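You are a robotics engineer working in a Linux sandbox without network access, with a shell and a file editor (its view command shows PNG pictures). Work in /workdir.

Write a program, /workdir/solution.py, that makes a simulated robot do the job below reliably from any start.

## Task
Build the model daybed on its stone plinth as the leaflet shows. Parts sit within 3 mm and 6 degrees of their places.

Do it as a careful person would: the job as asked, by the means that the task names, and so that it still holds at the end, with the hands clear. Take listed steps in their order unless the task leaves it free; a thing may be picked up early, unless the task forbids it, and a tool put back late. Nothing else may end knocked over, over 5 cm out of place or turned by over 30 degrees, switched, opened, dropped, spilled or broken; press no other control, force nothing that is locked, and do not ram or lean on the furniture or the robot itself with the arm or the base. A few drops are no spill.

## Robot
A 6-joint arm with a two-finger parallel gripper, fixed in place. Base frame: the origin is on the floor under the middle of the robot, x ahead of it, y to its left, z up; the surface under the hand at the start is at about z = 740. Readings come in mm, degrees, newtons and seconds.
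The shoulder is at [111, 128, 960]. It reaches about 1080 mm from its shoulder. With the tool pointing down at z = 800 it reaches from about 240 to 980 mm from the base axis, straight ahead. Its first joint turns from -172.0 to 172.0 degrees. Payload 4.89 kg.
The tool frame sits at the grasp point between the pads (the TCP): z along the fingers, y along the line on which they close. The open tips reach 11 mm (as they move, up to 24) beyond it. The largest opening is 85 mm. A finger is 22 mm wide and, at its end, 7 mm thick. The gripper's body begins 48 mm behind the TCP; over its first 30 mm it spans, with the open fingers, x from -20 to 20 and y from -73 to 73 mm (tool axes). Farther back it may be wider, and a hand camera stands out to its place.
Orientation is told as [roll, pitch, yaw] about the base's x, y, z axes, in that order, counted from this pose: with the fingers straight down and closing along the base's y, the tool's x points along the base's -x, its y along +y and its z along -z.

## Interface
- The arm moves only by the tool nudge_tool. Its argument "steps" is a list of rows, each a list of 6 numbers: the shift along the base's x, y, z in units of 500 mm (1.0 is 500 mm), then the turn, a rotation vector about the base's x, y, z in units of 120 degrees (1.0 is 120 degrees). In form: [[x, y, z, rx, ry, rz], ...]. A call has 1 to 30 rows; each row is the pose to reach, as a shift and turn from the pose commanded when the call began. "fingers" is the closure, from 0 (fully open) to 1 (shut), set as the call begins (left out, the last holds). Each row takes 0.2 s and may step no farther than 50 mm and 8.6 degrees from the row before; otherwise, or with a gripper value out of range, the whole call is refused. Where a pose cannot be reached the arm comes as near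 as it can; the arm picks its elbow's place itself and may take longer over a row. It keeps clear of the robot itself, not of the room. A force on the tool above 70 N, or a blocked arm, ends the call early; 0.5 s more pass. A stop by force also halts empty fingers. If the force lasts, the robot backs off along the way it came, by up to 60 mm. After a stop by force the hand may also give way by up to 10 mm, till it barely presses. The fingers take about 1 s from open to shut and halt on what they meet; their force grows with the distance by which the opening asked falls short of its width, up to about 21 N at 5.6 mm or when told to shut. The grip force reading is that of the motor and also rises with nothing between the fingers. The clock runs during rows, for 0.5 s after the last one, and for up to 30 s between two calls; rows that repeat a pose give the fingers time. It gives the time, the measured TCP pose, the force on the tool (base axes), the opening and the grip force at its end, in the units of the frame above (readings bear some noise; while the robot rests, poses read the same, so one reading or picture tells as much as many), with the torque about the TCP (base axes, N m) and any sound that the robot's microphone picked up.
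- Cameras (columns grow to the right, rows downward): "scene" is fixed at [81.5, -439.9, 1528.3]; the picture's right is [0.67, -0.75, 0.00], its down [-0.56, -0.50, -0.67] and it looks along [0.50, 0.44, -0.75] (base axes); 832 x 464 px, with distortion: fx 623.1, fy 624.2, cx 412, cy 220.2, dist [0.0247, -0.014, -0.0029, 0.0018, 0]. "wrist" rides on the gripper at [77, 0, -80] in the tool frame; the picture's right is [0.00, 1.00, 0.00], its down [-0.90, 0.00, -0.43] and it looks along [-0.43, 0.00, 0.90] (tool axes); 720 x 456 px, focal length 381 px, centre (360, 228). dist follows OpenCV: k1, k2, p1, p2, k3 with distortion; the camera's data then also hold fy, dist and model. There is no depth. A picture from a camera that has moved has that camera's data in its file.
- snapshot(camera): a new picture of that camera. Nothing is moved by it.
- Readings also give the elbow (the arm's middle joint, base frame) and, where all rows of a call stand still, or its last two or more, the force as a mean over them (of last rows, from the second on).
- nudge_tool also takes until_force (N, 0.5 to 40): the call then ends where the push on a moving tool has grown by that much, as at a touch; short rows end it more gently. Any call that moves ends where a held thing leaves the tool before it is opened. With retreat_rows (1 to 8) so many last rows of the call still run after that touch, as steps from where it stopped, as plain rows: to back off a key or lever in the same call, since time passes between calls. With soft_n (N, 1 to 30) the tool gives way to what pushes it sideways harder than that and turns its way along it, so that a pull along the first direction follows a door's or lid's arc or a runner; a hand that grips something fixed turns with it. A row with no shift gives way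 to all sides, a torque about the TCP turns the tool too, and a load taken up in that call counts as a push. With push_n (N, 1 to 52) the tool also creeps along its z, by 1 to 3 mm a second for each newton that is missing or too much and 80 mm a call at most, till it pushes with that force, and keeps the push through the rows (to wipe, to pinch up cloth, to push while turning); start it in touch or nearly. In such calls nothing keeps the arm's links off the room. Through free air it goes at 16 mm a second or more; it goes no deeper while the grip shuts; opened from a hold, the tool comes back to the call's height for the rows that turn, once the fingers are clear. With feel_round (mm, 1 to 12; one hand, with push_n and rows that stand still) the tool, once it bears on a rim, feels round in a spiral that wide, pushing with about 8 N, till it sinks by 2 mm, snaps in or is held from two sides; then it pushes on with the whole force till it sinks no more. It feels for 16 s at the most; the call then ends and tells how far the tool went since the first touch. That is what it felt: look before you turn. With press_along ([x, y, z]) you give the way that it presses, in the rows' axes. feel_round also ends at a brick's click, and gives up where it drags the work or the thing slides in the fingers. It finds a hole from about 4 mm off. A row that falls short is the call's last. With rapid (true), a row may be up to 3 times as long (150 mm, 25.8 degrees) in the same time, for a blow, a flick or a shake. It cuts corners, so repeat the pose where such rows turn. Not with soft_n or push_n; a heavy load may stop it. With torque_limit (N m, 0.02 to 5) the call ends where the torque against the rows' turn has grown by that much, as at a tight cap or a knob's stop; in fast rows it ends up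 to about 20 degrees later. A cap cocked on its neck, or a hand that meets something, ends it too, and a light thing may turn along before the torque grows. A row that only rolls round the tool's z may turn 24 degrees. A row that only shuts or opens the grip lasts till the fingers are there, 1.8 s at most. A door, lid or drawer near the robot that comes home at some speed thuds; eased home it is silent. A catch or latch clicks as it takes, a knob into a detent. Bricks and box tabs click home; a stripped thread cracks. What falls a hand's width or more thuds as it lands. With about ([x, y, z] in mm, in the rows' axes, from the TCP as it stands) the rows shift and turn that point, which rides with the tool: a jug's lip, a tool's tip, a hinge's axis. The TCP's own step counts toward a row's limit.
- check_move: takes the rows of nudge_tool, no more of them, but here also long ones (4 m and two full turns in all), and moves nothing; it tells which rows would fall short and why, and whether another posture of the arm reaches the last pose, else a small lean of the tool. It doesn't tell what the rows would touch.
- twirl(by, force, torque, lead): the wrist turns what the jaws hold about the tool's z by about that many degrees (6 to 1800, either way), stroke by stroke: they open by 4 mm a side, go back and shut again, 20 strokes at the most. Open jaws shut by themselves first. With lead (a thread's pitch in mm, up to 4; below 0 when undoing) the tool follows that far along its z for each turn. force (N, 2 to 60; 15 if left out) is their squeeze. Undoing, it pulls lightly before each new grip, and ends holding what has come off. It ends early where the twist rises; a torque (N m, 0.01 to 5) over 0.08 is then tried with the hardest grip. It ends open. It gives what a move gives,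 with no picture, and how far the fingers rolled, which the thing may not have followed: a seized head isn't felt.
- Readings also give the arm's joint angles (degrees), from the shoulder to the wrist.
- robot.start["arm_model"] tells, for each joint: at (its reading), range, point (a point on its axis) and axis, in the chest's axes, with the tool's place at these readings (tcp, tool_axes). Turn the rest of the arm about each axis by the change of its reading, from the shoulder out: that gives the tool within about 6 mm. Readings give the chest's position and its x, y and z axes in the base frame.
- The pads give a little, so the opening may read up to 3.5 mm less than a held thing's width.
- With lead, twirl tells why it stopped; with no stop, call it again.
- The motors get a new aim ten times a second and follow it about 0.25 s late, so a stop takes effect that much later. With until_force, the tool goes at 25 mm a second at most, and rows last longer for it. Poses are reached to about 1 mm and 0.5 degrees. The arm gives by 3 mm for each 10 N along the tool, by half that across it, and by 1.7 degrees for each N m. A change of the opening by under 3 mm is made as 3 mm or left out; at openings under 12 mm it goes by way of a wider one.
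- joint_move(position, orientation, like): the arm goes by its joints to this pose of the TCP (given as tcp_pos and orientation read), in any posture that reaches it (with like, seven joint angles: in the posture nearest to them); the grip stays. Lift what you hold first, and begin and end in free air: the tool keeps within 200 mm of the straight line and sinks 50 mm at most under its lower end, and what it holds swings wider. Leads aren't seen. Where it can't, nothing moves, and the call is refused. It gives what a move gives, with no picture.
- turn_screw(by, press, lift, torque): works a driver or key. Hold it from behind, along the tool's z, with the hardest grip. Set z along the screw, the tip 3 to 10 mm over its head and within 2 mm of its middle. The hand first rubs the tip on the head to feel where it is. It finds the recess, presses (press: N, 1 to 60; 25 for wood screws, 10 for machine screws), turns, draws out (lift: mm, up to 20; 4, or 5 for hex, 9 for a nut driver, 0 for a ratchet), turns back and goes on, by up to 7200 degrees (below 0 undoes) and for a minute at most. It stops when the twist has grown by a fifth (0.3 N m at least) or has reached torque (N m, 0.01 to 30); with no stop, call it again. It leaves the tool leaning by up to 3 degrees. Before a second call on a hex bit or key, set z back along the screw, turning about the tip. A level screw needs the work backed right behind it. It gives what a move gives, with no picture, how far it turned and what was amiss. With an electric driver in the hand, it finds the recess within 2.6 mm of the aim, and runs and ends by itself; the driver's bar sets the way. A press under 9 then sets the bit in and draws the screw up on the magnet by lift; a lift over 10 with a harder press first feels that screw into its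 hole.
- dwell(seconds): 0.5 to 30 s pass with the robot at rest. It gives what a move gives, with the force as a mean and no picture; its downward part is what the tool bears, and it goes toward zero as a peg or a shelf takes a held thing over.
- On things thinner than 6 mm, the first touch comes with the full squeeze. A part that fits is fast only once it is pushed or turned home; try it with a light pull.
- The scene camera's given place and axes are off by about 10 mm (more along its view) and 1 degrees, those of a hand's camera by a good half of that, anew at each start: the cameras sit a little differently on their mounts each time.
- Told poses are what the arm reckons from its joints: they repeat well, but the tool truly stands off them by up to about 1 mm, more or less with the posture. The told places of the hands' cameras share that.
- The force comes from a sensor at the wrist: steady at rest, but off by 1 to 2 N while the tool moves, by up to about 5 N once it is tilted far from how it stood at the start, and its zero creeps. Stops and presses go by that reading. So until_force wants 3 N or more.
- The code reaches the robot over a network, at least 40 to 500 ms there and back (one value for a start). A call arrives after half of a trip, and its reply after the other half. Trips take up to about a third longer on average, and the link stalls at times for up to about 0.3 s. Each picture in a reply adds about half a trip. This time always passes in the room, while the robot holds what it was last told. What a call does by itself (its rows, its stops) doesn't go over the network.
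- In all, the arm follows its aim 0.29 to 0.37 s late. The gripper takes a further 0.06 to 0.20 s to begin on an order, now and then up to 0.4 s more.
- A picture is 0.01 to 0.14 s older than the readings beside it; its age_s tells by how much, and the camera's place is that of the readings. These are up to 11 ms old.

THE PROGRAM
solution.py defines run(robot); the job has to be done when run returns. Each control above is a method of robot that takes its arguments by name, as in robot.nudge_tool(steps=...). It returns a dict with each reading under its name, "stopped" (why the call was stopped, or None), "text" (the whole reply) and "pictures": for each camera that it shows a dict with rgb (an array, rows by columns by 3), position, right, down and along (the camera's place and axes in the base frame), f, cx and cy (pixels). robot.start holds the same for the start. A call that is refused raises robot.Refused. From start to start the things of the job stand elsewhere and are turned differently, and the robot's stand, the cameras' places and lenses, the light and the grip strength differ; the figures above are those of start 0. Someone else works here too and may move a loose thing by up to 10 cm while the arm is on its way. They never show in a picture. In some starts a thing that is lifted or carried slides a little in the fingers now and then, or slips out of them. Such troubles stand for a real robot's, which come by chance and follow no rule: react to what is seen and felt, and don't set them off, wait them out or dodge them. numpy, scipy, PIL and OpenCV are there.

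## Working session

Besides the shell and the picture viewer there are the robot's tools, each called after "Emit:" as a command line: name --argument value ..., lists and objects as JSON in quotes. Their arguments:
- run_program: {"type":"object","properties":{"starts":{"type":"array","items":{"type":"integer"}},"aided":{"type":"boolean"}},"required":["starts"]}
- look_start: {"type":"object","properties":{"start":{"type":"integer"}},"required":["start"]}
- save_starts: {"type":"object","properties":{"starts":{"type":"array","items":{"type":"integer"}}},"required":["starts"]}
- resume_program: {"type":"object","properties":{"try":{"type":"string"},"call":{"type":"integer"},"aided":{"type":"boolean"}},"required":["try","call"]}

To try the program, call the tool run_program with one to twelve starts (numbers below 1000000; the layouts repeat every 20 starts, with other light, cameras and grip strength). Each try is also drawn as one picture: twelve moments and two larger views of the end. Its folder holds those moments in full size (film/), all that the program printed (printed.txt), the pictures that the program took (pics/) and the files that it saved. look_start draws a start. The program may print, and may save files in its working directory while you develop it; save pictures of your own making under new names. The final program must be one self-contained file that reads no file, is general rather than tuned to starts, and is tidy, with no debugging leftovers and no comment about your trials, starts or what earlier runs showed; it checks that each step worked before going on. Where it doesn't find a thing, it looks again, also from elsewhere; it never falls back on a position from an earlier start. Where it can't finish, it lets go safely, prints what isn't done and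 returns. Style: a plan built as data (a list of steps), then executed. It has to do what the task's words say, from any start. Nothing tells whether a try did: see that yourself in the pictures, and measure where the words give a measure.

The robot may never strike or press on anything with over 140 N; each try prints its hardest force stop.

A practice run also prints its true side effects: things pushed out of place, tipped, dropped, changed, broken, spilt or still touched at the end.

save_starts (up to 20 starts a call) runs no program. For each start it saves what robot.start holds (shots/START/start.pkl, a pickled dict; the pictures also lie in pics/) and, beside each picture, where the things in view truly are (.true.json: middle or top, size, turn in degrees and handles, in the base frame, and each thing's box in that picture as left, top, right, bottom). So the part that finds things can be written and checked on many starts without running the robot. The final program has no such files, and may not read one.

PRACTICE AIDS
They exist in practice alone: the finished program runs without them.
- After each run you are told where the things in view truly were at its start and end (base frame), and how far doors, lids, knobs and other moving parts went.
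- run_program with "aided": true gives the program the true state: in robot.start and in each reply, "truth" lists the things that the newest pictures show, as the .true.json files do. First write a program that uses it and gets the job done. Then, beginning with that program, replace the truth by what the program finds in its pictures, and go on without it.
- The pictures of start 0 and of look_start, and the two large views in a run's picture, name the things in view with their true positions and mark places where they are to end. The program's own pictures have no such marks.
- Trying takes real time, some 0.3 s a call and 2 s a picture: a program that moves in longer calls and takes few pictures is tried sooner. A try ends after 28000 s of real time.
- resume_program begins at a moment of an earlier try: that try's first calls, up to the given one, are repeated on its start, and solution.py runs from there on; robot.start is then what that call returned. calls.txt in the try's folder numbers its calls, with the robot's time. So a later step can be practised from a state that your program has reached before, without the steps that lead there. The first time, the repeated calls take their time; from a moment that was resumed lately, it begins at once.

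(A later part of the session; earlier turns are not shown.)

Emit:
run_program --starts '[125,126,127,128,129,130,131,132,133,134]'

```text
start 125: the program ran to its end; ended at 1014 s after 506 calls; force stops 0; side effects: none; picture: runs/033_start125/film.png
truly, at the start (base frame, mm): stone plinth middle [681.0, -12.0, 748.0], turned -90.0 degrees; model leg middle [580.0, -94.0, 770.0], turned 111.0 degrees; model leg middle [740.0, -400.0, 770.0], turned 18.0 degrees; model leg middle [427.0, -62.0, 770.0], turned 172.0 degrees; model leg middle [547.0, -45.0, 770.0], turned 126.0 degrees; short apron middle [647.0, -201.0, 763.0], turned -35.0 degrees; long apron middle [800.0, -17.0, 756.0], turned -90.0 degrees; short apron middle [932.0, -386.0, 751.0], turned -98.0 degrees; long apron middle [850.0, -17.0, 756.0], turned -90.0 degrees; seat frame middle [655.0, 211.0, 746.0], turned 2.0 degrees; yellow model pad middle [887.0, 263.0, 746.0], turned 165.0 degrees; red model pad middle [660.0, 355.0, 746.0], turned 20.0 degrees; model backrest middle [905.0, -17.0, 764.0], turned -90.0 degrees; model armrest middle [655.0, -266.0, 760.0], turned 0.0 degrees; model armrest middle [655.0, -312.0, 760.0], turned 0.0 degrees; model bolster middle [512.0, -136.0, 747.0], turned -151.0 degrees
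truly, at the end (base frame, mm): stone plinth middle [681.0, -12.0, 748.0], turned -90.0 degrees; model leg middle [727.0, -116.0, 776.0], turned -179.0 degrees; model leg middle [636.0, 92.0, 776.0], turned 0.0 degrees; model leg middle [637.0, -116.0, 776.0], turned -90.0 degrees; long apron middle [636.0, -12.0, 785.0], turned 90.0 degrees; short apron middle [681.0, -116.0, 785.0], turned 1.0 degrees; seat frame middle [681.0, -11.0, 802.0], turned -90.0 degrees; yellow model pad middle [662.0, -11.0, 810.0], turned -90.0 degrees; red model pad middle [700.0, -11.0, 810.0], turned 90.0 degrees; model backrest middle [729.0, -11.0, 820.0], turned -90.0 degrees; model armrest middle [677.0, -117.0, 816.0], turned 0.0 degrees; model armrest middle [675.0, 94.0, 816.0], turned 0.0 degrees; model bolster middle [681.0, -98.0, 823.0], turned -90.0 degrees; model cushion middle [683.0, -61.0, 823.0], turned 90.0 degrees; model bolster middle [681.0, 75.0, 823.0], turned -90.0 degrees; model cushion middle [681.0, 40.0, 823.0], turned -89.0 degrees
Trying again: the long apron stands proud

start 126: the program ran to its end; ended at 1015 s after 531 calls; force stops 0; side effects: none; picture: runs/033_start126/film.png
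truly, at the start (base frame, mm): stone plinth middle [675.0, 146.0, 748.0], turned -92.0 degrees; model leg middle [757.0, -147.0, 770.0], turned 30.0 degrees; model leg middle [818.0, -177.0, 770.0], turned 78.0 degrees; model leg middle [572.0, -53.0, 770.0], turned -87.0 degrees; model leg middle [716.0, 2.0, 755.0], turned 100.0 degrees; short apron middle [865.0, -92.0, 761.0], turned -90.0 degrees; long apron middle [800.0, 133.0, 756.0], turned -90.0 degrees; short apron middle [952.0, -97.0, 753.0], turned -9.0 degrees; long apron middle [523.0, 76.0, 751.0], turned -61.0 degrees; seat frame middle [724.0, 357.0, 746.0], turned 0.0 degrees; yellow model pad middle [819.0, 462.0, 746.0], turned -3.0 degrees; red model pad middle [645.0, 541.0, 746.0], turned 0.0 degrees; model backrest middle [905.0, 133.0, 764.0], turned -90.0 degrees; model armrest middle [655.0, -116.0, 760.0], turned 0.0 degrees; model armrest middle [655.0, -162.0, 760.0], turned 0.0 degrees; model bolster middle [508.0, -166.0, 747.0], turned -149.0 degrees
truly, at the end (base frame, mm): stone plinth middle [675.0, 146.0, 748.0], turned -92.0 degrees; model leg middle [627.0, 43.0, 776.0], turned -2.0 degrees; model leg middle [717.0, 41.0, 776.0], turned -91.0 degrees; model leg middle [632.0, 252.0, 776.0], turned 89.0 degrees; short apron middle [673.0, 43.0, 785.0], turned 179.0 degrees; seat frame middle [674.0, 147.0, 802.0], turned -91.0 degrees; yellow model pad middle [655.0, 148.0, 810.0], turned 89.0 degrees; red model pad middle [693.0, 146.0, 810.0], turned -91.0 degrees; model backrest middle [722.0, 145.0, 820.0], turned -91.0 degrees; model armrest middle [667.0, 41.0, 816.0], turned -1.0 degrees; model armrest middle [672.0, 253.0, 816.0], turned -1.0 degrees; model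 bolster middle [677.0, 233.0, 823.0], turned -91.0 degrees; model cushion middle [674.0, 99.0, 823.0], turned -1.0 degrees; model bolster middle [672.0, 60.0, 823.0], turned -91.0 degrees; model cushion middle [676.0, 197.0, 823.0], turned 89.0 degrees; model table middle [674.0, 147.0, 828.0], turned -92.0 degrees

start 127: the program ran to its end; ended at 32 s after 1 calls; force stops 0; side effects: none; picture: runs/033_start127/film.png
truly, at the start (base frame, mm): stone plinth middle [508.0, -461.0, 748.0], turned -135.0 degrees; model leg middle [270.0, -776.0, 770.0], turned 33.0 degrees; model leg middle [564.0, -832.0, 770.0], turned 30.0 degrees; model leg middle [304.0, -807.0, 770.0], turned 115.0 degrees; model leg middle [423.0, -399.0, 770.0], turned -43.0 degrees; short apron middle [468.0, -914.0, 751.0], turned -158.0 degrees; long apron middle [369.0, -300.0, 751.0], turned -173.0 degrees; short apron middle [433.0, -749.0, 754.0], turned 39.0 degrees; long apron middle [624.0, -578.0, 756.0], turned -135.0 degrees; seat frame middle [698.0, -359.0, 746.0], turned -45.0 degrees; yellow model pad middle [722.0, -208.0, 746.0], turned 128.0 degrees; red model pad middle [833.0, -209.0, 746.0], turned -39.0 degrees; model backrest middle [663.0, -617.0, 764.0], turned -135.0 degrees; model armrest middle [310.0, -616.0, 760.0], turned -45.0 degrees; model armrest middle [278.0, -648.0, 760.0], turned -45.0 degrees; model bolster middle [205.0, -490.0, 747.0], turned -74.0 degrees
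truly, at the end (base frame, mm): stone plinth middle [508.0, -461.0, 748.0], turned -135.0 degrees; model leg middle [270.0, -776.0, 770.0], turned 33.0 degrees; model leg middle [564.0, -832.0, 770.0], turned 30.0 degrees; model leg middle [304.0, -807.0, 770.0], turned 115.0 degrees; model leg middle [423.0, -399.0, 770.0], turned -43.0 degrees; short apron middle [468.0, -914.0, 751.0], turned -158.0 degrees; long apron middle [369.0, -300.0, 751.0], turned -173.0 degrees; short apron middle [433.0, -749.0, 754.0], turned 39.0 degrees; long apron middle [624.0, -578.0, 756.0], turned -135.0 degrees; seat frame middle [698.0, -359.0, 746.0], turned -45.0 degrees; yellow model pad middle [722.0, -208.0, 746.0], turned 128.0 degrees; red model pad middle [833.0, -209.0, 746.0], turned -39.0 degrees; model backrest middle [663.0, -617.0, 764.0], turned -135.0 degrees; model armrest middle [310.0, -616.0, 760.0], turned -45.0 degrees; model armrest middle [278.0, -648.0, 760.0], turned -45.0 degrees; model bolster middle [205.0, -490.0, 747.0], turned -74.0 degrees
Trying again: the plinth is not to be seen
Trying again: the plinth is not to be seen
Trying again: the plinth is not to be seen
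Trying again: the plinth is not to be seen
Trying again: the plinth is not to be seen
Trying again: the plinth is not to be seen
Trying again: the plinth is not to be seen
Trying again: the plinth is not to be seen
Trying again: the plinth is not to be seen
Trying again: the plinth is not to be seen
Trying again: the plinth is not to be seen
Trying again: the plinth is not to be seen
Trying again: the plinth is not to be seen
Trying again: the plinth is not to be seen
Trying again: the plinth is not to be seen
Trying again: the plinth is not to be seen
Giving up: the plinth is not to be seen. Not put in: leg, leg, leg, leg, short apron, short apron, long apron, long apron, seat frame, yellow pad, red pad, bolster, bolster, low table, cushion, cushion, backrest, armrest, armrest

start 128: the program ran to its end; ended at 1014 s after 520 calls; force stops 0; side effects: none; picture: runs/033_start128/film.png
truly, at the start (base frame, mm): stone plinth middle [525.0, 137.0, 748.0], turned 130.0 degrees; model leg middle [543.0, -120.0, 770.0], turned 119.0 degrees; model leg middle [694.0, 145.0, 770.0], turned -89.0 degrees; model leg middle [583.0, -208.0, 770.0], turned 55.0 degrees; model leg middle [703.0, -90.0, 770.0], turned -96.0 degrees; short apron middle [758.0, 10.0, 751.0], turned -7.0 degrees; long apron middle [800.0, 133.0, 756.0], turned -90.0 degrees; short apron middle [878.0, -81.0, 757.0], turned 129.0 degrees; long apron middle [850.0, 133.0, 756.0], turned -90.0 degrees; seat frame middle [767.0, 368.0, 746.0], turned 1.0 degrees; yellow model pad middle [697.0, 475.0, 746.0], turned -2.0 degrees; red model pad middle [697.0, 538.0, 746.0], turned -4.0 degrees; model backrest middle [905.0, 133.0, 764.0], turned -90.0 degrees; model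 armrest middle [655.0, -116.0, 760.0], turned 0.0 degrees; model armrest middle [655.0, -162.0, 760.0], turned 0.0 degrees; model bolster middle [783.0, -121.0, 747.0], turned -63.0 degrees
truly, at the end (base frame, mm): stone plinth middle [525.0, 137.0, 748.0], turned 130.0 degrees; model leg middle [424.0, 188.0, 776.0], turned 129.0 degrees; model leg middle [626.0, 85.0, 776.0], turned 130.0 degrees; model leg middle [557.0, 28.0, 776.0], turned -51.0 degrees; long apron middle [490.0, 108.0, 785.0], turned -51.0 degrees; short apron middle [592.0, 57.0, 785.0], turned -140.0 degrees; seat frame middle [525.0, 137.0, 802.0], turned 129.0 degrees; yellow model pad middle [541.0, 149.0, 810.0], turned -51.0 degrees; red model pad middle [510.0, 125.0, 810.0], turned -51.0 degrees; model backrest middle [489.0, 108.0, 820.0], turned -51.0 degrees; model armrest middle [462.0, 222.0, 816.0], turned -141.0 degrees; model armrest middle [597.0, 59.0, 816.0], turned -141.0 degrees; model bolster middle [580.0, 71.0, 823.0], turned -51.0 degrees; model cushion middle [495.0, 176.0, 823.0], turned -141.0 degrees; model bolster middle [470.0, 203.0, 823.0], turned 129.0 degrees; model cushion middle [557.0, 98.0, 823.0], turned -141.0 degrees
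Trying again: the backrest lies a little differently

start 129: the program ran to its end; ended at 1067 s after 532 calls; force stops 0; side effects: none; picture: runs/033_start129/film.png
truly, at the start (base frame, mm): stone plinth middle [685.0, 33.0, 748.0], turned -90.0 degrees; model leg middle [504.0, 50.0, 770.0], turned -152.0 degrees; model leg middle [843.0, 176.0, 770.0], turned 180.0 degrees; model leg middle [548.0, -35.0, 770.0], turned 44.0 degrees; model leg middle [845.0, -107.0, 770.0], turned -86.0 degrees; short apron middle [865.0, -192.0, 761.0], turned -90.0 degrees; long apron middle [800.0, 33.0, 756.0], turned -90.0 degrees; short apron middle [952.0, -250.0, 748.0], turned -85.0 degrees; long apron middle [850.0, 33.0, 756.0], turned -90.0 degrees; seat frame middle [701.0, 261.0, 746.0], turned -2.0 degrees; yellow model pad middle [729.0, 368.0, 746.0], turned 2.0 degrees; red model pad middle [723.0, 444.0, 746.0], turned 0.0 degrees; model backrest middle [905.0, 33.0, 764.0], turned -90.0 degrees; model armrest middle [655.0, -216.0, 760.0], turned 0.0 degrees; model armrest middle [655.0, -262.0, 760.0], turned 0.0 degrees; model bolster middle [791.0, -227.0, 747.0], turned -118.0 degrees
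truly, at the end (base frame, mm): stone plinth middle [685.0, 33.0, 748.0], turned -90.0 degrees; model leg middle [730.0, -71.0, 776.0], turned 0.0 degrees; model leg middle [640.0, -71.0, 776.0], turned -90.0 degrees; model leg middle [640.0, 137.0, 776.0], turned -180.0 degrees; long apron middle [639.0, 33.0, 785.0], turned 90.0 degrees; short apron middle [685.0, -71.0, 785.0], turned 180.0 degrees; seat frame middle [685.0, 33.0, 802.0], turned -90.0 degrees; yellow model pad middle [666.0, 32.0, 810.0], turned -90.0 degrees; red model pad middle [704.0, 32.0, 810.0], turned -90.0 degrees; model backrest middle [732.0, 32.0, 820.0], turned -90.0 degrees; model armrest middle [680.0, 139.0, 816.0], turned 0.0 degrees; model armrest middle [681.0, -74.0, 816.0], turned 0.0 degrees; model bolster middle [685.0, -54.0, 823.0], turned -90.0 degrees; model cushion middle [685.0, -16.0, 823.0], turned 91.0 degrees; model bolster middle [685.0, 119.0, 823.0], turned -90.0 degrees; model cushion middle [686.0, 82.0, 823.0], turned 179.0 degrees
Trying again: the seat frame is not in the fingers

start 130: the program ran to its end; ended at 730 s after 417 calls; force stops 0; side effects: none; picture: runs/033_start130/film.png
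truly, at the start (base frame, mm): stone plinth middle [518.0, 143.0, 748.0], turned 178.0 degrees; model leg middle [569.0, -281.0, 770.0], turned 113.0 degrees; model leg middle [718.0, -75.0, 770.0], turned -57.0 degrees; model leg middle [536.0, 23.0, 770.0], turned 143.0 degrees; model leg middle [795.0, -138.0, 773.0], turned 68.0 degrees; short apron middle [764.0, -269.0, 751.0], turned -13.0 degrees; long apron middle [700.0, 83.0, 756.0], turned -90.0 degrees; short apron middle [733.0, -177.0, 751.0], turned -80.0 degrees; long apron middle [750.0, 83.0, 756.0], turned -90.0 degrees; seat frame middle [659.0, 289.0, 746.0], turned 1.0 degrees; yellow model pad middle [715.0, 413.0, 746.0], turned -5.0 degrees; model backrest middle [805.0, 83.0, 764.0], turned -90.0 degrees; model armrest middle [555.0, -166.0, 760.0], turned 0.0 degrees; model armrest middle [555.0, -212.0, 760.0], turned 0.0 degrees; model bolster middle [390.0, -2.0, 747.0], turned -103.0 degrees; model cushion middle [662.0, -186.0, 747.0], turned -169.0 degrees
truly, at the end (base frame, mm): stone plinth middle [518.0, 143.0, 748.0], turned 178.0 degrees; model leg middle [621.0, 96.0, 776.0], turned -91.0 degrees; model leg middle [413.0, 102.0, 776.0], turned -2.0 degrees; model leg middle [416.0, 192.0, 776.0], turned -92.0 degrees; long apron middle [518.0, 99.0, 785.0], turned -2.0 degrees; seat frame middle [519.0, 144.0, 802.0], turned 178.0 degrees; yellow model pad middle [520.0, 164.0, 810.0], turned -2.0 degrees; red model pad middle [519.0, 126.0, 810.0], turned -2.0 degrees; model backrest middle [517.0, 97.0, 820.0], turned -2.0 degrees; model armrest middle [413.0, 152.0, 816.0], turned -91.0 degrees; model armrest middle [625.0, 145.0, 816.0], turned -92.0 degrees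; model bolster middle [433.0, 146.0, 823.0], turned 178.0 degrees; model cushion middle [569.0, 143.0, 823.0], turned 179.0 degrees; model bolster middle [605.0, 141.0, 823.0], turned -2.0 degrees; model cushion middle [470.0, 146.0, 823.0], turned -94.0 degrees; model table middle [519.0, 144.0, 828.0], turned -2.0 degrees

start 131: the program ran to its end; ended at 466 s after 264 calls; force stops 0; side effects: none; picture: runs/033_start131/film.png
truly, at the start (base frame, mm): stone plinth middle [663.0, 35.0, 748.0], turned 17.0 degrees; model leg middle [864.0, -127.0, 770.0], turned -71.0 degrees; model leg middle [812.0, -228.0, 770.0], turned -146.0 degrees; model leg middle [994.0, -231.0, 770.0], turned -110.0 degrees; model leg middle [541.0, -136.0, 770.0], turned -103.0 degrees; short apron middle [872.0, -299.0, 751.0], turned -149.0 degrees; long apron middle [850.0, 33.0, 756.0], turned -90.0 degrees; short apron middle [1069.0, -281.0, 751.0], turned 7.0 degrees; long apron middle [900.0, 33.0, 756.0], turned -90.0 degrees; seat frame middle [751.0, 256.0, 746.0], turned -6.0 degrees; yellow model pad middle [721.0, 366.0, 746.0], turned 0.0 degrees; red model pad middle [668.0, 427.0, 746.0], turned -1.0 degrees; model backrest middle [955.0, 33.0, 764.0], turned -90.0 degrees; model armrest middle [705.0, -216.0, 760.0], turned 0.0 degrees; model armrest middle [705.0, -262.0, 760.0], turned 0.0 degrees; model bolster middle [597.0, -193.0, 747.0], turned 3.0 degrees
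truly, at the end (base frame, mm): stone plinth middle [663.0, 35.0, 748.0], turned 17.0 degrees; model leg middle [776.0, 22.0, 776.0], turned 17.0 degrees; model leg middle [551.0, 48.0, 776.0], turned -73.0 degrees; model leg middle [750.0, 108.0, 776.0], turned -73.0 degrees; model leg middle [577.0, -38.0, 776.0], turned -73.0 degrees; short apron middle [564.0, 5.0, 785.0], turned 107.0 degrees; long apron middle [677.0, -8.0, 785.0], turned 17.0 degrees; short apron middle [763.0, 65.0, 785.0], turned -74.0 degrees; long apron middle [650.0, 78.0, 785.0], turned 16.0 degrees; seat frame middle [664.0, 35.0, 802.0], turned 17.0 degrees; yellow model pad middle [671.0, 17.0, 810.0], turned 17.0 degrees; red model pad middle [668.0, 427.0, 746.0], turned -1.0 degrees; model backrest middle [955.0, 33.0, 764.0], turned -90.0 degrees; model armrest middle [705.0, -216.0, 760.0], turned 0.0 degrees; model armrest middle [705.0, -262.0, 760.0], turned 0.0 degrees; model bolster middle [597.0, -193.0, 747.0], turned 3.0 degrees
Trying again: there is no clear way
Trying again: there is no clear way
Trying again: there is no clear way
Trying again: there is no clear way
Trying again: there is no clear way
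Trying again: there is no clear way
Trying again: there is no clear way
Trying again: there is no clear way
Trying again: there is no clear way
Trying again: there is no clear way
Trying again: there is no clear way
Trying again: there is no clear way
Trying again: there is no clear way
Trying again: there is no clear way
Trying again: there is no clear way
Trying again: there is no clear way
Giving up: there is no clear way. Not put in: red pad, bolster, bolster, low table, cushion, cushion, backrest, armrest, armrest

start 132: the program ran to its end; ended at 925 s after 496 calls; force stops 0; side effects: none; picture: runs/033_start132/film.png
truly, at the start (base frame, mm): stone plinth middle [646.0, 180.0, 748.0], turned -91.0 degrees; model leg middle [771.0, -88.0, 770.0], turned 142.0 degrees; model leg middle [518.0, 201.0, 770.0], turned 101.0 degrees; model leg middle [857.0, 41.0, 770.0], turned -105.0 degrees; model leg middle [801.0, -208.0, 770.0], turned 168.0 degrees; short apron middle [958.0, -109.0, 751.0], turned 95.0 degrees; long apron middle [750.0, 183.0, 756.0], turned -90.0 degrees; short apron middle [865.0, -42.0, 761.0], turned -90.0 degrees; long apron middle [800.0, 183.0, 756.0], turned -90.0 degrees; seat frame middle [661.0, 404.0, 746.0], turned -1.0 degrees; yellow model pad middle [741.0, 527.0, 746.0], turned 176.0 degrees; red model pad middle [436.0, 469.0, 746.0], turned -40.0 degrees; model backrest middle [855.0, 183.0, 764.0], turned -90.0 degrees; model armrest middle [605.0, -66.0, 760.0], turned 0.0 degrees; model armrest middle [605.0, -112.0, 760.0], turned 0.0 degrees; model bolster middle [440.0, -128.0, 747.0], turned 176.0 degrees
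truly, at the end (base frame, mm): stone plinth middle [646.0, 180.0, 748.0], turned -91.0 degrees; model leg middle [602.0, 285.0, 776.0], turned 180.0 degrees; model leg middle [690.0, 76.0, 776.0], turned -91.0 degrees; model leg middle [600.0, 76.0, 776.0], turned -1.0 degrees; short apron middle [645.0, 76.0, 785.0], turned 179.0 degrees; long apron middle [691.0, 180.0, 785.0], turned 90.0 degrees; seat frame middle [646.0, 181.0, 802.0], turned -91.0 degrees; yellow model pad middle [626.0, 180.0, 810.0], turned 89.0 degrees; red model pad middle [664.0, 181.0, 810.0], turned 89.0 degrees; model backrest middle [693.0, 181.0, 820.0], turned -91.0 degrees; model armrest middle [642.0, 286.0, 816.0], turned -1.0 degrees; model armrest middle [639.0, 75.0, 816.0], turned -1.0 degrees; model bolster middle [645.0, 94.0, 823.0], turned -91.0 degrees; model cushion middle [645.0, 131.0, 823.0], turned -90.0 degrees; model bolster middle [646.0, 267.0, 823.0], turned 89.0 degrees; model cushion middle [647.0, 230.0, 823.0], turned -180.0 degrees
Trying again: the yellow pad is not in the fingers
Trying again: the armrest is not in the fingers
Trying again: the arm was stopped on its way
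Trying again: the armrest is not in the fingers

start 133: the program ran to its end; ended at 1041 s after 571 calls; force stops 0; side effects: none; picture: runs/033_start133/film.png
truly, at the start (base frame, mm): stone plinth middle [440.0, -386.0, 748.0], turned -2.0 degrees; model leg middle [373.0, -818.0, 770.0], turned 132.0 degrees; model leg middle [466.0, -715.0, 749.0], turned -146.0 degrees; model leg middle [175.0, -543.0, 770.0], turned 13.0 degrees; model leg middle [253.0, -450.0, 770.0], turned -70.0 degrees; short apron middle [347.0, -735.0, 751.0], turned -141.0 degrees; long apron middle [589.0, -542.0, 756.0], turned -135.0 degrees; short apron middle [511.0, -783.0, 761.0], turned -135.0 degrees; long apron middle [624.0, -578.0, 756.0], turned -135.0 degrees; seat frame middle [690.0, -324.0, 746.0], turned -41.0 degrees; yellow model pad middle [737.0, -218.0, 746.0], turned -47.0 degrees; red model pad middle [855.0, -249.0, 746.0], turned -48.0 degrees; model backrest middle [663.0, -617.0, 764.0], turned -135.0 degrees; model armrest middle [310.0, -616.0, 760.0], turned -45.0 degrees; model armrest middle [278.0, -648.0, 760.0], turned -45.0 degrees; model bolster middle [537.0, -887.0, 747.0], turned -162.0 degrees
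truly, at the end (base frame, mm): stone plinth middle [440.0, -386.0, 748.0], turned -2.0 degrees; model leg middle [335.0, -427.0, 776.0], turned 178.0 degrees; model leg middle [338.0, -337.0, 776.0], turned -3.0 degrees; model leg middle [543.0, -435.0, 776.0], turned -2.0 degrees; short apron middle [337.0, -382.0, 785.0], turned 88.0 degrees; long apron middle [439.0, -431.0, 785.0], turned -2.0 degrees; seat frame middle [440.0, -386.0, 802.0], turned -2.0 degrees; yellow model pad middle [440.0, -405.0, 810.0], turned -2.0 degrees; red model pad middle [440.0, -367.0, 810.0], turned -2.0 degrees; model backrest middle [441.0, -339.0, 820.0], turned 178.0 degrees; model armrest middle [546.0, -394.0, 816.0], turned 88.0 degrees; model armrest middle [334.0, -387.0, 816.0], turned 88.0 degrees; model bolster middle [526.0, -389.0, 823.0], turned 177.0 degrees; model cushion middle [489.0, -387.0, 823.0], turned 177.0 degrees; model bolster middle [354.0, -383.0, 823.0], turned 177.0 degrees; model cushion middle [390.0, -383.0, 823.0], turned 88.0 degrees
Trying again: the backrest is not in the fingers

start 134: the program ran to its end; ended at 1903 s after 1087 calls; force stops 0; side effects: none; picture: runs/033_start134/film.png
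truly, at the start (base frame, mm): stone plinth middle [633.0, 52.0, 748.0], turned -90.0 degrees; model leg middle [926.0, -234.0, 770.0], turned 118.0 degrees; model leg middle [650.0, -109.0, 770.0], turned 4.0 degrees; model leg middle [417.0, -38.0, 770.0], turned 29.0 degrees; model leg middle [694.0, -333.0, 770.0], turned 172.0 degrees; short apron middle [815.0, -192.0, 761.0], turned -90.0 degrees; long apron middle [836.0, 273.0, 751.0], turned -106.0 degrees; short apron middle [912.0, -284.0, 751.0], turned -165.0 degrees; long apron middle [800.0, 33.0, 756.0], turned -90.0 degrees; seat frame middle [644.0, 258.0, 746.0], turned 0.0 degrees; yellow model pad middle [662.0, 373.0, 746.0], turned -1.0 degrees; red model pad middle [612.0, 438.0, 746.0], turned 3.0 degrees; model backrest middle [855.0, 33.0, 764.0], turned -90.0 degrees; model armrest middle [605.0, -216.0, 760.0], turned 0.0 degrees; model armrest middle [605.0, -262.0, 760.0], turned 0.0 degrees; model bolster middle [702.0, -233.0, 747.0], turned -131.0 degrees
truly, at the end (base frame, mm): stone plinth middle [633.0, 52.0, 748.0], turned -90.0 degrees; model leg middle [679.0, -52.0, 776.0], turned 0.0 degrees; model leg middle [587.0, 156.0, 776.0], turned 0.0 degrees; model leg middle [589.0, -52.0, 776.0], turned 90.0 degrees; long apron middle [678.0, 52.0, 785.0], turned 90.0 degrees; short apron middle [633.0, -52.0, 785.0], turned -180.0 degrees; long apron middle [587.0, 53.0, 785.0], turned 90.0 degrees; seat frame middle [633.0, 53.0, 802.0], turned -90.0 degrees; yellow model pad middle [614.0, 53.0, 810.0], turned 90.0 degrees; red model pad middle [652.0, 52.0, 811.0], turned -90.0 degrees; model backrest middle [855.0, 33.0, 764.0], turned -90.0 degrees; model armrest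 middle [605.0, -216.0, 760.0], turned 0.0 degrees; model armrest middle [605.0, -262.0, 760.0], turned 0.0 degrees; model bolster middle [634.0, -34.0, 827.0], turned -90.0 degrees; model cushion middle [631.0, 3.0, 825.0], turned 93.0 degrees; model bolster middle [632.0, 139.0, 823.0], turned -90.0 degrees
Trying again: the bolster lies a little differently
Trying again: the bolster lies a little differently
Trying again: the bolster lies a little differently
Trying again: the cushion lies a little differently
Trying again: the cushion lies a little differently
Trying again: the cushion lies a little differently
Trying again: the cushion lies a little differently
Trying again: the cushion lies a little differently
Giving up: a part cannot be brought into a good position. Not put in: bolster, cushion, backrest, armrest, armrest
```

```bash
cd /workdir; cat runs/033_start127/calls.txt | cut -c1-300; head -30 runs/033_start127/log.txt | cut -c1-200; ls runs/033_start127 runs/033_start127/pics; echo; tail -40 runs/033_start131/log.txt | cut -c1-220
```

```text
1 31.4 s nudge_tool
   0.0 #000 PRINT Trying again: the plinth is not to be seen
   0.0 #000 PRINT Trying again: the plinth is not to be seen
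   0.0 #000 PRINT Trying again: the plinth is not to be seen
   0.0 #000 PRINT Trying again: the plinth is not to be seen
   0.0 #000 PRINT Trying again: the plinth is not to be seen
   0.0 #000 PRINT Trying again: the plinth is not to be seen
   0.0 #000 PRINT Trying again: the plinth is not to be seen
   0.0 #000 PRINT Trying again: the plinth is not to be seen
   0.0 #000 PRINT Trying again: the plinth is not to be seen
   0.0 #000 PRINT Trying again: the plinth is not to be seen
   0.0 #000 PRINT Trying again: the plinth is not to be seen
   0.0 #000 PRINT Trying again: the plinth is not to be seen
   0.0 #000 PRINT Trying again: the plinth is not to be seen
   0.0 #000 PRINT Trying again: the plinth is not to be seen
   0.0 #000 PRINT Trying again: the plinth is not to be seen
   0.0 #000 PRINT Trying again: the plinth is not to be seen
   0.0 #000 PRINT Giving up: the plinth is not to be seen. Not put in: leg, leg, leg, leg, short apron, short apron, long apron, long apron, seat frame, yellow pad, red pad, bolster, bolster, low tabl
  31.4 #000 END cpu 136.59
runs/033_start127:
calls.txt
film
film.png
log.txt
pics
printed.txt
solution.py
state.pkl

runs/033_start127/pics:
000_scene.json
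000_scene.png
000_wrist.json
000_wrist.png

 432.2 #089     inspect [ 2.3   0.1  -0.66  0.4  -0.6  -0.17] 0.61 0.74
 446.8 #093     model [-0.18  0.5  -0.06] 0.02 0.87
 446.8 #093   check bolster [ 595.76 -192.59  747.25] [-0.76  0.07  0.05  0.    0.    0.19] 0.64
 446.8 #093   check yellow pad [669.27  16.62 809.45] [ 1.29 -0.24 -0.9   0.   -0.   -0.01] 0.76
 446.8 #093     seated 0.61 [ 1.29 -0.24 -0.9   0.   -0.   -0.01]
 446.8 #093   missing []
 446.8 #093 STEP red pad (0 18.60 64) from [668. 428. 746.] cost 3.0 w37 tip[30, 0, 8] tilt 0/0 gaps 55/49 drop 5.8
 446.8 #093 PRINT Trying again: there is no clear way
 446.8 #093 STEP red pad (0 18.60 64) from [668. 428. 746.] cost 3.0 w37 tip[30, 0, 8] tilt 0/0 gaps 55/49 drop 5.8
 446.8 #093 PRINT Trying again: there is no clear way
 446.8 #093 STEP red pad (0 18.60 64) from [668. 428. 746.] cost 3.0 w37 tip[30, 0, 8] tilt 0/0 gaps 55/49 drop 5.8
 446.8 #093 PRINT Trying again: there is no clear way
 446.8 #093 STEP red pad (0 18.60 64) from [668. 428. 746.] cost 3.0 w37 tip[30, 0, 8] tilt 0/0 gaps 55/49 drop 5.8
 446.8 #093 PRINT Trying again: there is no clear way
 446.8 #093 STEP red pad (0 18.60 64) from [668. 428. 746.] cost 3.0 w37 tip[30, 0, 8] tilt 0/0 gaps 55/49 drop 5.8
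 446.8 #093 PRINT Trying again: there is no clear way
 446.8 #093 STEP red pad (0 18.60 64) from [668. 428. 746.] cost 3.0 w37 tip[30, 0, 8] tilt 0/0 gaps 55/49 drop 5.8
 446.8 #093 PRINT Trying again: there is no clear way
 446.8 #093 STEP red pad (0 18.60 64) from [668. 428. 746.] cost 3.0 w37 tip[30, 0, 8] tilt 0/0 gaps 55/49 drop 5.8
 446.8 #093 PRINT Trying again: there is no clear way
 446.8 #093 STEP red pad (0 18.60 64) from [668. 428. 746.] cost 3.0 w37 tip[30, 0, 8] tilt 0/0 gaps 55/49 drop 5.8
 446.8 #093 PRINT Trying again: there is no clear way
 446.8 #093 STEP red pad (0 18.60 64) from [668. 428. 746.] cost 3.0 w37 tip[30, 0, 8] tilt 0/0 gaps 55/49 drop 5.8
 446.8 #093 PRINT Trying again: there is no clear way
 446.8 #093 STEP red pad (0 18.60 64) from [668. 428. 746.] cost 3.0 w37 tip[30, 0, 8] tilt 0/0 gaps 55/49 drop 5.8
 446.8 #093 PRINT Trying again: there is no clear way
 446.8 #093 STEP red pad (0 18.60 64) from [668. 428. 746.] cost 3.0 w37 tip[30, 0, 8] tilt 0/0 gaps 55/49 drop 5.8
 446.8 #093 PRINT Trying again: there is no clear way
 446.8 #093 STEP red pad (0 18.60 64) from [668. 428. 746.] cost 3.0 w37 tip[30, 0, 8] tilt 0/0 gaps 55/49 drop 5.8
 446.8 #093 PRINT Trying again: there is no clear way
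 446.8 #093 STEP red pad (0 18.60 64) from [668. 428. 746.] cost 3.0 w37 tip[30, 0, 8] tilt 0/0 gaps 55/49 drop 5.8
 446.8 #093 PRINT Trying again: there is no clear way
 446.8 #093 STEP red pad (0 18.60 64) from [668. 428. 746.] cost 3.0 w37 tip[30, 0, 8] tilt 0/0 gaps 55/49 drop 5.8
 446.8 #093 PRINT Trying again: there is no clear way
 446.8 #093 STEP red pad (0 18.60 64) from [668. 428. 746.] cost 3.0 w37 tip[30, 0, 8] tilt 0/0 gaps 55/49 drop 5.8
 446.8 #093 PRINT Trying again: there is no clear way
 446.8 #093 STEP red pad (0 18.60 64) from [668. 428. 746.] cost 3.0 w37 tip[30, 0, 8] tilt 0/0 gaps 55/49 drop 5.8
 446.8 #093 PRINT Trying again: there is no clear way
 446.8 #093 PRINT Giving up: there is no clear way. Not put in: red pad, bolster, bolster, low table, cushion, cushion, backrest, armrest, armrest
 465.7 #093 END cpu 121.83
```

```bash
cd /workdir && cat src/e_arm.py src/g_room.py
```

```text
# ---------------------------------------------------------------- the arm

GIVE = 0.3  # mm that the arm gives for each newton


class Trouble(Exception):
    """Something did not go as planned; the step may be tried again."""


class Kinematics:
    """Joint angles of the arm, elbow up, for stacks of tool poses."""

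    def __init__(self, start):
        model = start['arm_model']
        points = np.array(model['point']) + start['chest position']
        self.base = points[0]
        side = np.array(model['axis'][1])

        def in_plane(v):
            return np.linalg.norm(v - side * (v @ side))

        self.upper, self.fore = in_plane(points[3] - points[1]), in_plane(points[4] - points[3])
        self.offset = (points[5] - points[0]) @ side
        to_tcp = np.array(model['tcp']) + start['chest position'] - points[5]
        self.wrist, self.hand = abs(to_tcp @ model['axis'][5]), abs(to_tcp @ model['axis'][6])

    def solve(self, poses):
        """Angles (swing, shoulder, elbow, pitch, bend, roll) and the middles of the wrist's links."""
        x, z = poses[:, :3, 0], poses[:, :3, 2]
        centre = poses[:, :3, 3] - self.hand * z
        c = centre - self.base
        flat = np.maximum(np.hypot(c[:, 0], c[:, 1]), self.offset + 1)
        swing = np.arctan2(c[:, 1], c[:, 0]) - np.arcsin(self.offset / flat)
        out = np.c_[np.cos(swing), np.sin(swing), 0 * swing]
        side = np.cross(Z, out)
        u = unit(np.cross(z, side))
        w = c - self.wrist * u
        r, h = (w * out).sum(1), w[:, 2]
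        cosine = (r ** 2 + h ** 2 - self.upper ** 2 - self.fore ** 2) / (2 * self.upper * self.fore)
        elbow = np.arccos(np.clip(cosine, -1, 1))
        shoulder = np.arctan2(r, h) - np.arctan2(self.fore * np.sin(elbow),
                                                 self.upper + self.fore * np.cos(elbow))
        pitch = shoulder + elbow + np.pi / 2 - np.arctan2((u * out).sum(1), u[:, 2])
        bend = np.arccos(np.clip((z * side).sum(1), -1, 1))
        roll = np.arctan2(-(x * np.cross(z, u)).sum(1), -(x * u).sum(1))
        second = centre - self.wrist * u
        links = np.stack([centre, second, second - (self.offset - 7) * side], axis=1)
        return np.degrees(np.c_[swing, shoulder, elbow, pitch, bend, roll]), links, r

    def reaches(self, poses, chart, spare=1.0):
        """Can the arm take these poses, clear of itself and the room? A goal wants something to spare."""
        q, links, out = self.solve(poses)
        swing, _, elbow, pitch, bend, roll = q.T
        folded = np.abs(pitch - 88)
        return ((elbow > 5 + 12 * spare) & (elbow < 156 - 6 * spare) & (out > 100 + 10 * spare)
                & (folded < 143 - 5 * spare) & (np.abs(roll) < 173 - 4 * spare) & (np.abs(swing) < 107 - 3 * spare)
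                & (bend > 18 + 4 * spare) & (bend < 143 - 4 * spare - 14 * ramp(folded, 60, 110))
                & (chart.over(links, 60).min(1) > 68 + 10 * spare))


def leaning(axis):
    """The shortest turn from straight down to this tool axis."""
    normal = np.cross(-Z, axis)
    return rotation(unit(normal) * np.arctan2(np.linalg.norm(normal), -axis[2]))


def yaw_of(T):
    return bearing((leaning(T[:3, 2]).T @ T[:3, :3] @ DOWN)[:, 0])


def upright(p, yaw, tilt=0.0):
    """A tool pose whose camera looks toward the yaw; a tilt leans the fingers that way too."""
    return pose(p, turn(Z, yaw) @ turn(Y, -tilt) @ DOWN)


def straight(A, B, pace=46.0, swing=7.8):
    step = step_between(A, B)
    n = int(np.ceil(max(np.linalg.norm(step[:3]) / pace, np.degrees(np.linalg.norm(step[3:])) / swing, 1)))
    return [stepped(A, step * (i + 1) / n) for i in range(n)]


class Arm:
    """Sends poses to the robot and keeps its last readings."""

    def __init__(self, robot):
        self.robot, self.kin = robot, Kinematics(robot.start)
        self.read(robot.start)
        self.aim, self.opening = self.pose, self.gap
        self.camera = Camera(table_chroma(robot.start['pictures']['wrist']['rgb']))
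        self.biases = []

    def read(self, reply):
        self.reply, self.gap = reply, reply['finger_gap']
        self.force = np.array(reply.get('mean force', reply['force']), float)
        R = Rotation.from_euler('xyz', reply['orientation'], degrees=True).as_matrix() @ DOWN
        self.pose = pose(reply['tcp_pos'], R)

    def follow(self, poses, opening=None, **options):
        """Goes through the poses. False if a call was stopped or fell short."""
        if opening is not None:
            self.opening = float(np.clip(opening, 0, 85.3))
            options['fingers'] = 1 - self.opening / 85.3
        for first in range(0, len(poses), 30):
            batch = poses[first:first + 30]
            steps = [step_between(self.aim, T) for T in batch]
            rows = [[*map(float, s[:3] / 500), *map(float, np.degrees(s[3:]) / 120)] for s in steps]
            self.read(self.robot.nudge_tool(steps=rows, **options))
            self.aim = batch[-1]
            distance, angle = apart(self.pose, self.aim)
            if self.reply['stopped'] or distance > 4 + GIVE * np.linalg.norm(self.force) or angle > 2:
                if 'until_force' not in options: log('  !short', distance, angle, self.reply['text'][-200:])  #DBG
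                self.aim = self.pose
                return False
        return True

    def line(self, T, pace=46.0, rest=0, **options):
        return self.follow(straight(self.aim, T, pace) + [T] * rest, **options)

    def swing(self, A, B):
        """Poses on an arc round the robot from A to B; the wrist rolls the way that its joint allows."""
        rolls = self.kin.solve(np.array([A, B]))[0]
        first, last = yaw_of(A), yaw_of(B)
        last += 360 * np.round((first + np.diff(rolls[:, 0] - rolls[:, 5])[0] - last) / 360)
        lean = np.degrees(np.arccos(np.clip(A[:3, 2] @ B[:3, 2], -1, 1)))
        a, b = (np.array([np.hypot(*T[:2, 3]), bearing(T[:3, 3]), T[2, 3]]) for T in (A, B))
        length = np.linalg.norm((b - a) * (1, np.radians(max(a[0], b[0])), 1))
        n = int(np.ceil(max(length / 46, np.hypot(last - first, 1.2 * lean) / 7.0, 1)))
        poses = []
        for t in np.arange(1, n + 1) / n:
            axis, (radius, angle, height) = unit(A[:3, 2] * (1 - t) + B[:3, 2] * t), a + t * (b - a)
            poses.append(pose(radius * heading(angle) + height * Z,
                              leaning(axis) @ turn(Z, first + t * (last - first)) @ DOWN))
        return [T for pair in zip([A] + poses, poses) for T in straight(*pair, 48, 8.3)]

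    def look(self):
        """A picture from the hand. Its told place is brought into the frame of the tool's readings."""
        view = View(self.robot.snapshot(camera='wrist')['pictures']['wrist'], self.camera, self.gap)
        bias = view.tool[:3, 3] - self.pose[:3, 3]
        self.biases.append(bias)
        view.told = shifted(view.told, -(bias + np.mean(self.biases[-25:], axis=0)) / 2)
        view.mask_hand()
        return view


def aimed(point, distance, azimuth, elevation, seat=np.eye(4)):
    """The tool pose at which the camera looks at a point."""
    T = upright((0, 0, 0), azimuth, 90 - elevation - 25.46)
    camera = T @ MOUNT @ seat
    return shifted(T, point - distance * camera[:3, 2] - camera[:3, 3])


# ---------------------------------------------------------------- the room

@dataclass(eq=False)
class Thing:
    """A part of the kit, where it is believed to be, and the step that has built it in."""
    kind: Kind
    pose: np.ndarray
    built: object = None

    @property
    def placed(self):
        return self.kind.solid, self.pose

    @property
    def middle(self):
        return carry(self.pose, self.kind.solid.middle)


class Room:
    """What is known of the bench and all that stands on it."""

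    def __init__(self, plinth):
        self.plinth, self.bench = plinth, None
        self.holders, self.clutter, self.things = [], [], []

    def solids(self, *without):
        return ([(PLINTH, self.plinth)] * (self.plinth is not None) + self.holders + self.clutter
                + [thing.placed for thing in self.things if thing not in without])

    def loose(self, kind=None):
        return [thing for thing in self.things if not thing.built and kind in (None, thing.kind)]

    def missing(self, kind):
        return kind.count - sum(thing.kind is kind for thing in self.things)

    def open_steps(self, plan):
        return [step for step in plan if not any(thing.built is step for thing in self.things)]

    def seat_of(self, step):
        """Where a step's part belongs; for one that goes into the seat frame, by where that has come to lie."""
        frames = [t for t in self.things if t.built and t.built is not step and t.kind.solid is FRAME and step.depth]
        return (frames[0].pose @ inverse(frames[0].built.seat) if frames else self.plinth) @ step.seat

    def in_place(self, step, T, tolerance=2.0):
        """Is a pose near enough to a step's seat? No part can lie lower than that, whatever it seems."""
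        seat = step.kind.nearest(self.seat_of(step), T)
        T = shifted(T, np.clip(seat[2, 3] - T[2, 3], 0, 3) * Z)
        return same_pose(step.kind, T, seat, tolerance, 8) and abs(step_between(seat, T)[5]) < np.radians(2 * tolerance)

    def engaged(self, step, T):
        """Must a part that seems to be at this pose be in its seat? Just beside it, a firm one stands higher."""
        seat, middle = self.seat_of(step), step.kind.solid.middle
        return step.firm and same_pose(step.kind, T, seat, 11, 14) and (carry(T, middle) - carry(seat, middle))[2] < 2.5

    def settled(self, kind, T):
        """A pose that all but stands in a holder or rests on the table, brought to that height."""
        for place in RACKED.get(kind.name, ()):
            if same_pose(kind, T, self.bench @ place, 6, 3):
                return pose((*T[:2, 3], TABLE + place[2, 3]), turn(Z, bearing(T[:3, 0])))
        gap = carry(T, kind.solid.corners)[:, 2].min() - TABLE
        return shifted(T, -gap * Z) if gap < 1.6 and np.abs(T[2, :3]).max() > 0.999 else T

    def on_plinth(self, thing):
        return bool(near_by(*thing.placed, [(PLINTH_SPACE, self.plinth)], 3))

    def least_likeness(self, thing):
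        """Less will do for a soft part, and on the model, where a part is seen against its own colour."""
        return FAINT if thing.kind.soft or self.on_plinth(thing) else LIKELY

    def move_model(self, plinth):
        for thing in self.things:
            if thing.built:
                thing.pose = plinth @ inverse(self.plinth) @ thing.pose
        self.plinth = plinth

    def chart(self, *without):
        return Relief(Grid((-300, -1200), (1300, 900), 4.0), self.solids(*without))

    def close_up(self, point, *without):
        return Relief(around(point, 270, 1.0), self.solids(*without))

    def on_bench(self, points):
        local = carry(inverse(self.bench), points)
        return ((local >= BENCH.min(0)) & (local <= BENCH.max(0)))[..., :2].all(-1)

    def free_places(self, thing, R, count=4):
        """Poses of a thing so turned, in each heading that fits, on a few roomy spots of the table within reach."""
        solid, chart = thing.kind.solid, self.chart(thing)
        points = chart.grid.points(*np.indices(chart.grid.shape))
        clearance = ndimage.distance_transform_edt((chart.layer(0) < TABLE + 1) & self.on_bench(points))
        spots = points[::3, ::3][clearance[::3, ::3] > 5]
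        reach = np.hypot(spots[:, 0], spots[:, 1])
        poses = [resting(solid, turn(Z, yaw) @ R, (0, 0)) for yaw in range(0, 360, 30)]
        room = np.array([clearance[chart.grid.cells(spots[:, None] + carry(T, solid.skin(20.0)))].min(1)
                         for T in poses]) * chart.grid.cell
        merit = room.clip(0, 70).mean(0) - np.abs(reach - 620) / 12 - np.linalg.norm(spots - thing.middle, axis=1) / 60
        merit[(reach < 380) | (reach > 880) | (np.abs(bearing(spots.T)) > 76) | (room.max(0) < 20)] = -np.inf
        places = []
        for _ in range(count):
            if np.isfinite(merit).any():
                best = merit.argmax()
                places += [shifted(T, spots[best] * (1, 1, 0)) for T, gap in zip(poses, room[:, best]) if gap > 12]
                merit[np.linalg.norm(spots - spots[best], axis=1) < 70] = -np.inf
        return places


def route(arm, chart, goal, body, hub):
    """Poses that take a body up, across and down to the goal, as clear of everything as may be."""
    start, best = arm.aim, (np.inf, None)

    def raised(T, height, inward):
        return shifted(T, max(height - T[2, 3], 0) * Z + inward * unit((hub - T[:3, 3]) * (1, 1, 0)))

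    def rise(T, via):
        """Straight up for the first bit, so that the hand is free before it moves aside."""
        return [T, shifted(T, min(via[2, 3] - T[2, 3], 30) * Z), via]

    low = min(start[2, 3], goal[2, 3])
    options = itertools.product(low + np.array([0, 40, 80, 130, 190, 260, 340]), *[(0, 70, 160)] * 2)
    for height, out, back in sorted(options, key=lambda o: o[0] + o[1] + o[2]):
        cost = (height - low + out + back) / 100
        if cost >= best[0]:
            break
        up, down = rise(start, raised(start, height, out)), rise(goal, raised(goal, height, back))[::-1]
        if not arm.kin.reaches(np.array(up[1:] + down), chart, 0).all():
            continue
        up, down = ([T for a, b in zip(leg, leg[1:]) if apart(a, b)[0] > 1 for T in straight(a, b)]
                    for leg in (up, down))
        first, last = raised(start, height, out), raised(goal, height, back)
        path = up + up[-1:] + arm.swing(first, last) + [last] * bool(down) + down
        poses = np.array(path)
        if arm.kin.reaches(poses, chart, 0).all():
            cost += 0.6 * (chart.headroom(poses, body, 16) < 16).sum()
            if cost < best[0] and chart.headroom(poses, body, 0).min() > 2:
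                best = cost, path
    return best[1]
```

```bash
cd /workdir && cat w/dbg.py; sed -n 1,60p w/dev.py; cat runs/033_start127/pics/000_wrist.json | head -c 900
```

```text
import pickle, time  #DBG
np.set_printoptions(precision=2, suppress=True, linewidth=200)
_LOG = open('log.txt', 'w')
_T = [0.0, 0]
def _fmt(a):
    if isinstance(a, (float, np.floating)): return '%.2f' % a
    if isinstance(a, tuple): return '(' + ' '.join(map(_fmt, a)) + ')'
    return str(a)
def log(*a):
    _LOG.write('%6.1f #%03d ' % tuple(_T) + ' '.join(map(_fmt, a)) + '\n'); _LOG.flush()
def describe(m):
    a, b = m.thing.pose @ m.grip.tool, m.goal @ m.grip.tool
    tip = m.grip.tool[:3, 3] + tip_reach(m.grip.width) * m.grip.tool[:3, 2]
    return f"from {m.thing.middle.round()} cost {m.cost:.1f} w{m.grip.width:.0f} tip{tip.round().astype(int).tolist()} tilt {slope(-a[:3,2]):.0f}/{slope(-b[:3,2]):.0f} gaps {m.take_gap}/{m.leave_gap} drop {m.drop}"
_read, _look, _print = Arm.read, Arm.look, print
_STATE = open('state.pkl', 'wb')
_B = []
def _r(self, reply):
    _T[0] = reply['t']; _read(self, reply)
    if reply.get('stopped') and 'grown' not in reply['stopped'] and 'touch' not in reply['stopped']: log('  !stopped', reply['stopped'][:150])
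    if reply.get('sound') : log('  !sound', reply['sound'])
def _l(self):
    v = _look(self); _T[1] += 1
    b = _B[0]; room = b.room
    pickle.dump(dict(n=_T[1], t=_T[0], told=v.told, gap=v.gap, seat=self.camera.seat, tint=self.camera.tint, pose=self.pose, plinth=room.plinth, bench=room.bench,
                     things=[(t.kind.name, t.pose, PLAN.index(t.built) if t.built else None) for t in room.things],
                     held=b.hands.move and (b.hands.move.thing.kind.name, b.hands.hold, b.hands.move.grip.width, b.hands.move.goal)), _STATE); _STATE.flush()
    return v
Arm.read, Arm.look = _r, _l
def print(*a):
    log('PRINT', *a); _print(*a)
def run(robot):
    _B.append(Builder(robot)); _B[0].build(); log('END cpu', time.process_time())
_TRUTH = []
_ainit = Arm.__init__
def _ai(self, robot):
    class Spy:
        def __getattr__(s, name): return getattr(robot, name)
        def snapshot(s, **k):
            r = robot.snapshot(**k); t = r.get('truth')
            if t: _TRUTH.append(t['things'] if isinstance(t, dict) else t)
            return r
    _ainit(self, Spy())
Arm.__init__ = _ai
_stock = Eyes.take_stock
def _ts(self, views, grid, suspect=None):
    t0 = time.process_time(); _stock(self, views, grid, suspect)
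    if time.process_time() - t0 > 15: log('  slow stock', time.process_time() - t0)
    seen = {tuple(t['centre']): t for L in _TRUTH[-len(views):] for t in L if 'centre' in t and 'plinth' not in t['name']}
    for c, t in seen.items():
        mine = [th for th in self.room.things if th.kind.name.split()[-1] in t['name'] and (th.kind.name.split()[0] in t['name'] or 'table' in t['name'])]
        th = min(mine, key=lambda th: np.linalg.norm(th.middle - c), default=None)
        if th is None or np.linalg.norm(th.middle - c) > 3 or abs(slope(th.pose[:3, 2]) - t['tilt']) > 8:
            log('  TRUTH', t['name'], np.array(c), t['yaw'], 'tilt', t['tilt'], 'mine', th and (th.middle.round(), round(slope(th.pose[:3, 2]))))
Eyes.take_stock = _ts
import glob,os,pickle,sys,json,time
_here=os.path.dirname(os.path.abspath(__file__)) if '__file__' in globals() else '/workdir/w'
_src=''.join(open(f).read() for f in sorted(glob.glob('/workdir/src/*.py')))
open('/tmp/lib_all.py','w').write(_src)
exec(compile(_src,'/tmp/lib_all.py','exec'),globals())
np.set_printoptions(precision=2,suppress=True,linewidth=160)
def gam(im,g=0.7): return (255*(np.clip(im,0,255)/255.)**g).astype(np.uint8)
def montage(ims,cols,path='/workdir/w/a.png'):
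    h=max(i.shape[0] for i in ims); w=max(i.shape[1] for i in ims)
    ims=[cv2.copyMakeBorder(i,0,h-i.shape[0],0,w-i.shape[1],0) for i in ims]
    while len(ims)%cols: ims.append(ims[0]*0)
    cv2.imwrite(path,np.vstack([np.hstack(ims[i:i+cols]) for i in range(0,len(ims),cols)]))
def overlay(view,items,size=480,pad=12,draw=True):
    """items: list of (solid,T); crop round the first"""
    s,T=items[0]
    uv,_=view.project(carry(T,s.corners)); lo=uv.min(0)-pad; hi=uv.max(0)+pad
    lo=np.maximum(lo,0); hi=np.minimum(hi,view.size)
    if (hi<=lo+4).any(): return np.zeros((size,size,3),np.uint8)
    k=size/max(hi-lo)
    M=np.array([[k,0,-lo[0]*k],[0,k,-lo[1]*k]])
    im=cv2.warpAffine(gam(view.rgb[:,:,::-1]),M,tuple(int(v) for v in (hi-lo)*k),flags=cv2.INTER_CUBIC)
    for s,T in items if draw else []:
        e=seen_edges(s,T,view)
        if e is None: continue
        for p,o in zip(e.uv,e.outline):
            cv2.circle(im,tuple(int(round(v*16)) for v in (p-lo)*k),14,(0,255,0) if o else (255,200,0),-1,cv2.LINE_AA,4)
    return im
def ortho(view,T,x,y,k=10,grid=5):
    """the plane z=0 of T, k px per mm"""
    gx,gy=np.meshgrid(np.arange(x[0],x[1],1/k),np.arange(y[1],y[0],-1/k))
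    uv,_=view.project(carry(T,np.c_[gx.ravel(),gy.ravel(),0*gx.ravel()]))
    uv=uv.reshape(*gx.shape,2).astype(np.float32)
    im=gam(cv2.remap(np.ascontiguousarray(view.rgb[:,:,::-1]),uv[...,0],uv[...,1],cv2.INTER_CUBIC),0.55)
    for a in np.arange(np.ceil(x[0]/grid)*grid,x[1],grid):
        for b in np.arange(np.ceil(y[0]/grid)*grid,y[1],grid):
            cv2.circle(im,(int(round((a-x[0])*k)),int(round((y[1]-b)*k))),1,(0,255,0) if a and b else (255,0,0),-1)
        if a%(2*grid)==0: cv2.putText(im,'%d'%a,(int((a-x[0])*k)-8,im.shape[0]-3),0,.35,(255,255,255))
    for b in np.arange(np.ceil(y[0]/grid)*grid,y[1],grid):
        if b%(2*grid)==0: cv2.putText(im,'%d'%b,(0,int((y[1]-b)*k)+4),0,.35,(255,255,255))
    return im
def mkview(d,cam):
    T=d['told']; v=View(dict(rgb=d['rgb'],position=T[:3,3],right=T[:3,0],down=T[:3,1],along=T[:3,2],f=380.8,cx=360.,cy=228.),cam,d['gap']); return v
def loadrun(name,P):
    L=pickle.load(open(glob.glob(f'/workdir/runs/{name}*/log.pkl')[0],'rb'))
    cam=Camera(table_chroma(L[0][1]['rgb'])); D={}
    for t,d in L: D.setdefault(t,[]).append(mkview(d,cam) if 'told' in d else d)
    P,r=calibrate(cam,D['cal'],P,(14,10,8,4,3,2,2))
    print('cal',P[:3,3],cam.seat[:3,3],np.degrees(rotation_vector(cam.seat[:3,:3])),r)
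    for k in D:
        for v in D[k]:
            if isinstance(v,View): v.mask_hand()
    return D,cam,P
def loadlog(pat):
    L=pickle.load(open(sorted(glob.glob(f'/workdir/runs/{pat}/log.pkl'))[-1],'rb')); D={}; cam=None
    for t,d in L:
        if isinstance(d,dict) and 'png' in d:
            d['rgb']=cv2.imdecode(d['png'],1)
            cam=cam or Camera(table_chroma(d['rgb']))
            D.setdefault(t,[]).append(mkview(d,cam))
        else: D[t]=d
{"position": [-89.6, -530.9, 1108.6], "right": [-0.0012, 1.0, -0.0013], "down": [0.9027, 0.0017, 0.4302], "along": [0.4302, -0.0006, -0.9027], "f": 380.8, "cx": 360.0, "cy": 228.0, "age_s": 0.039}
```

Emit:
save_starts --starts '[127,131]'

```text
shots/127: start.pkl, pics/000_scene.true.json, pics/000_wrist.true.json
shots/131: start.pkl, pics/000_scene.true.json, pics/000_wrist.true.json
```

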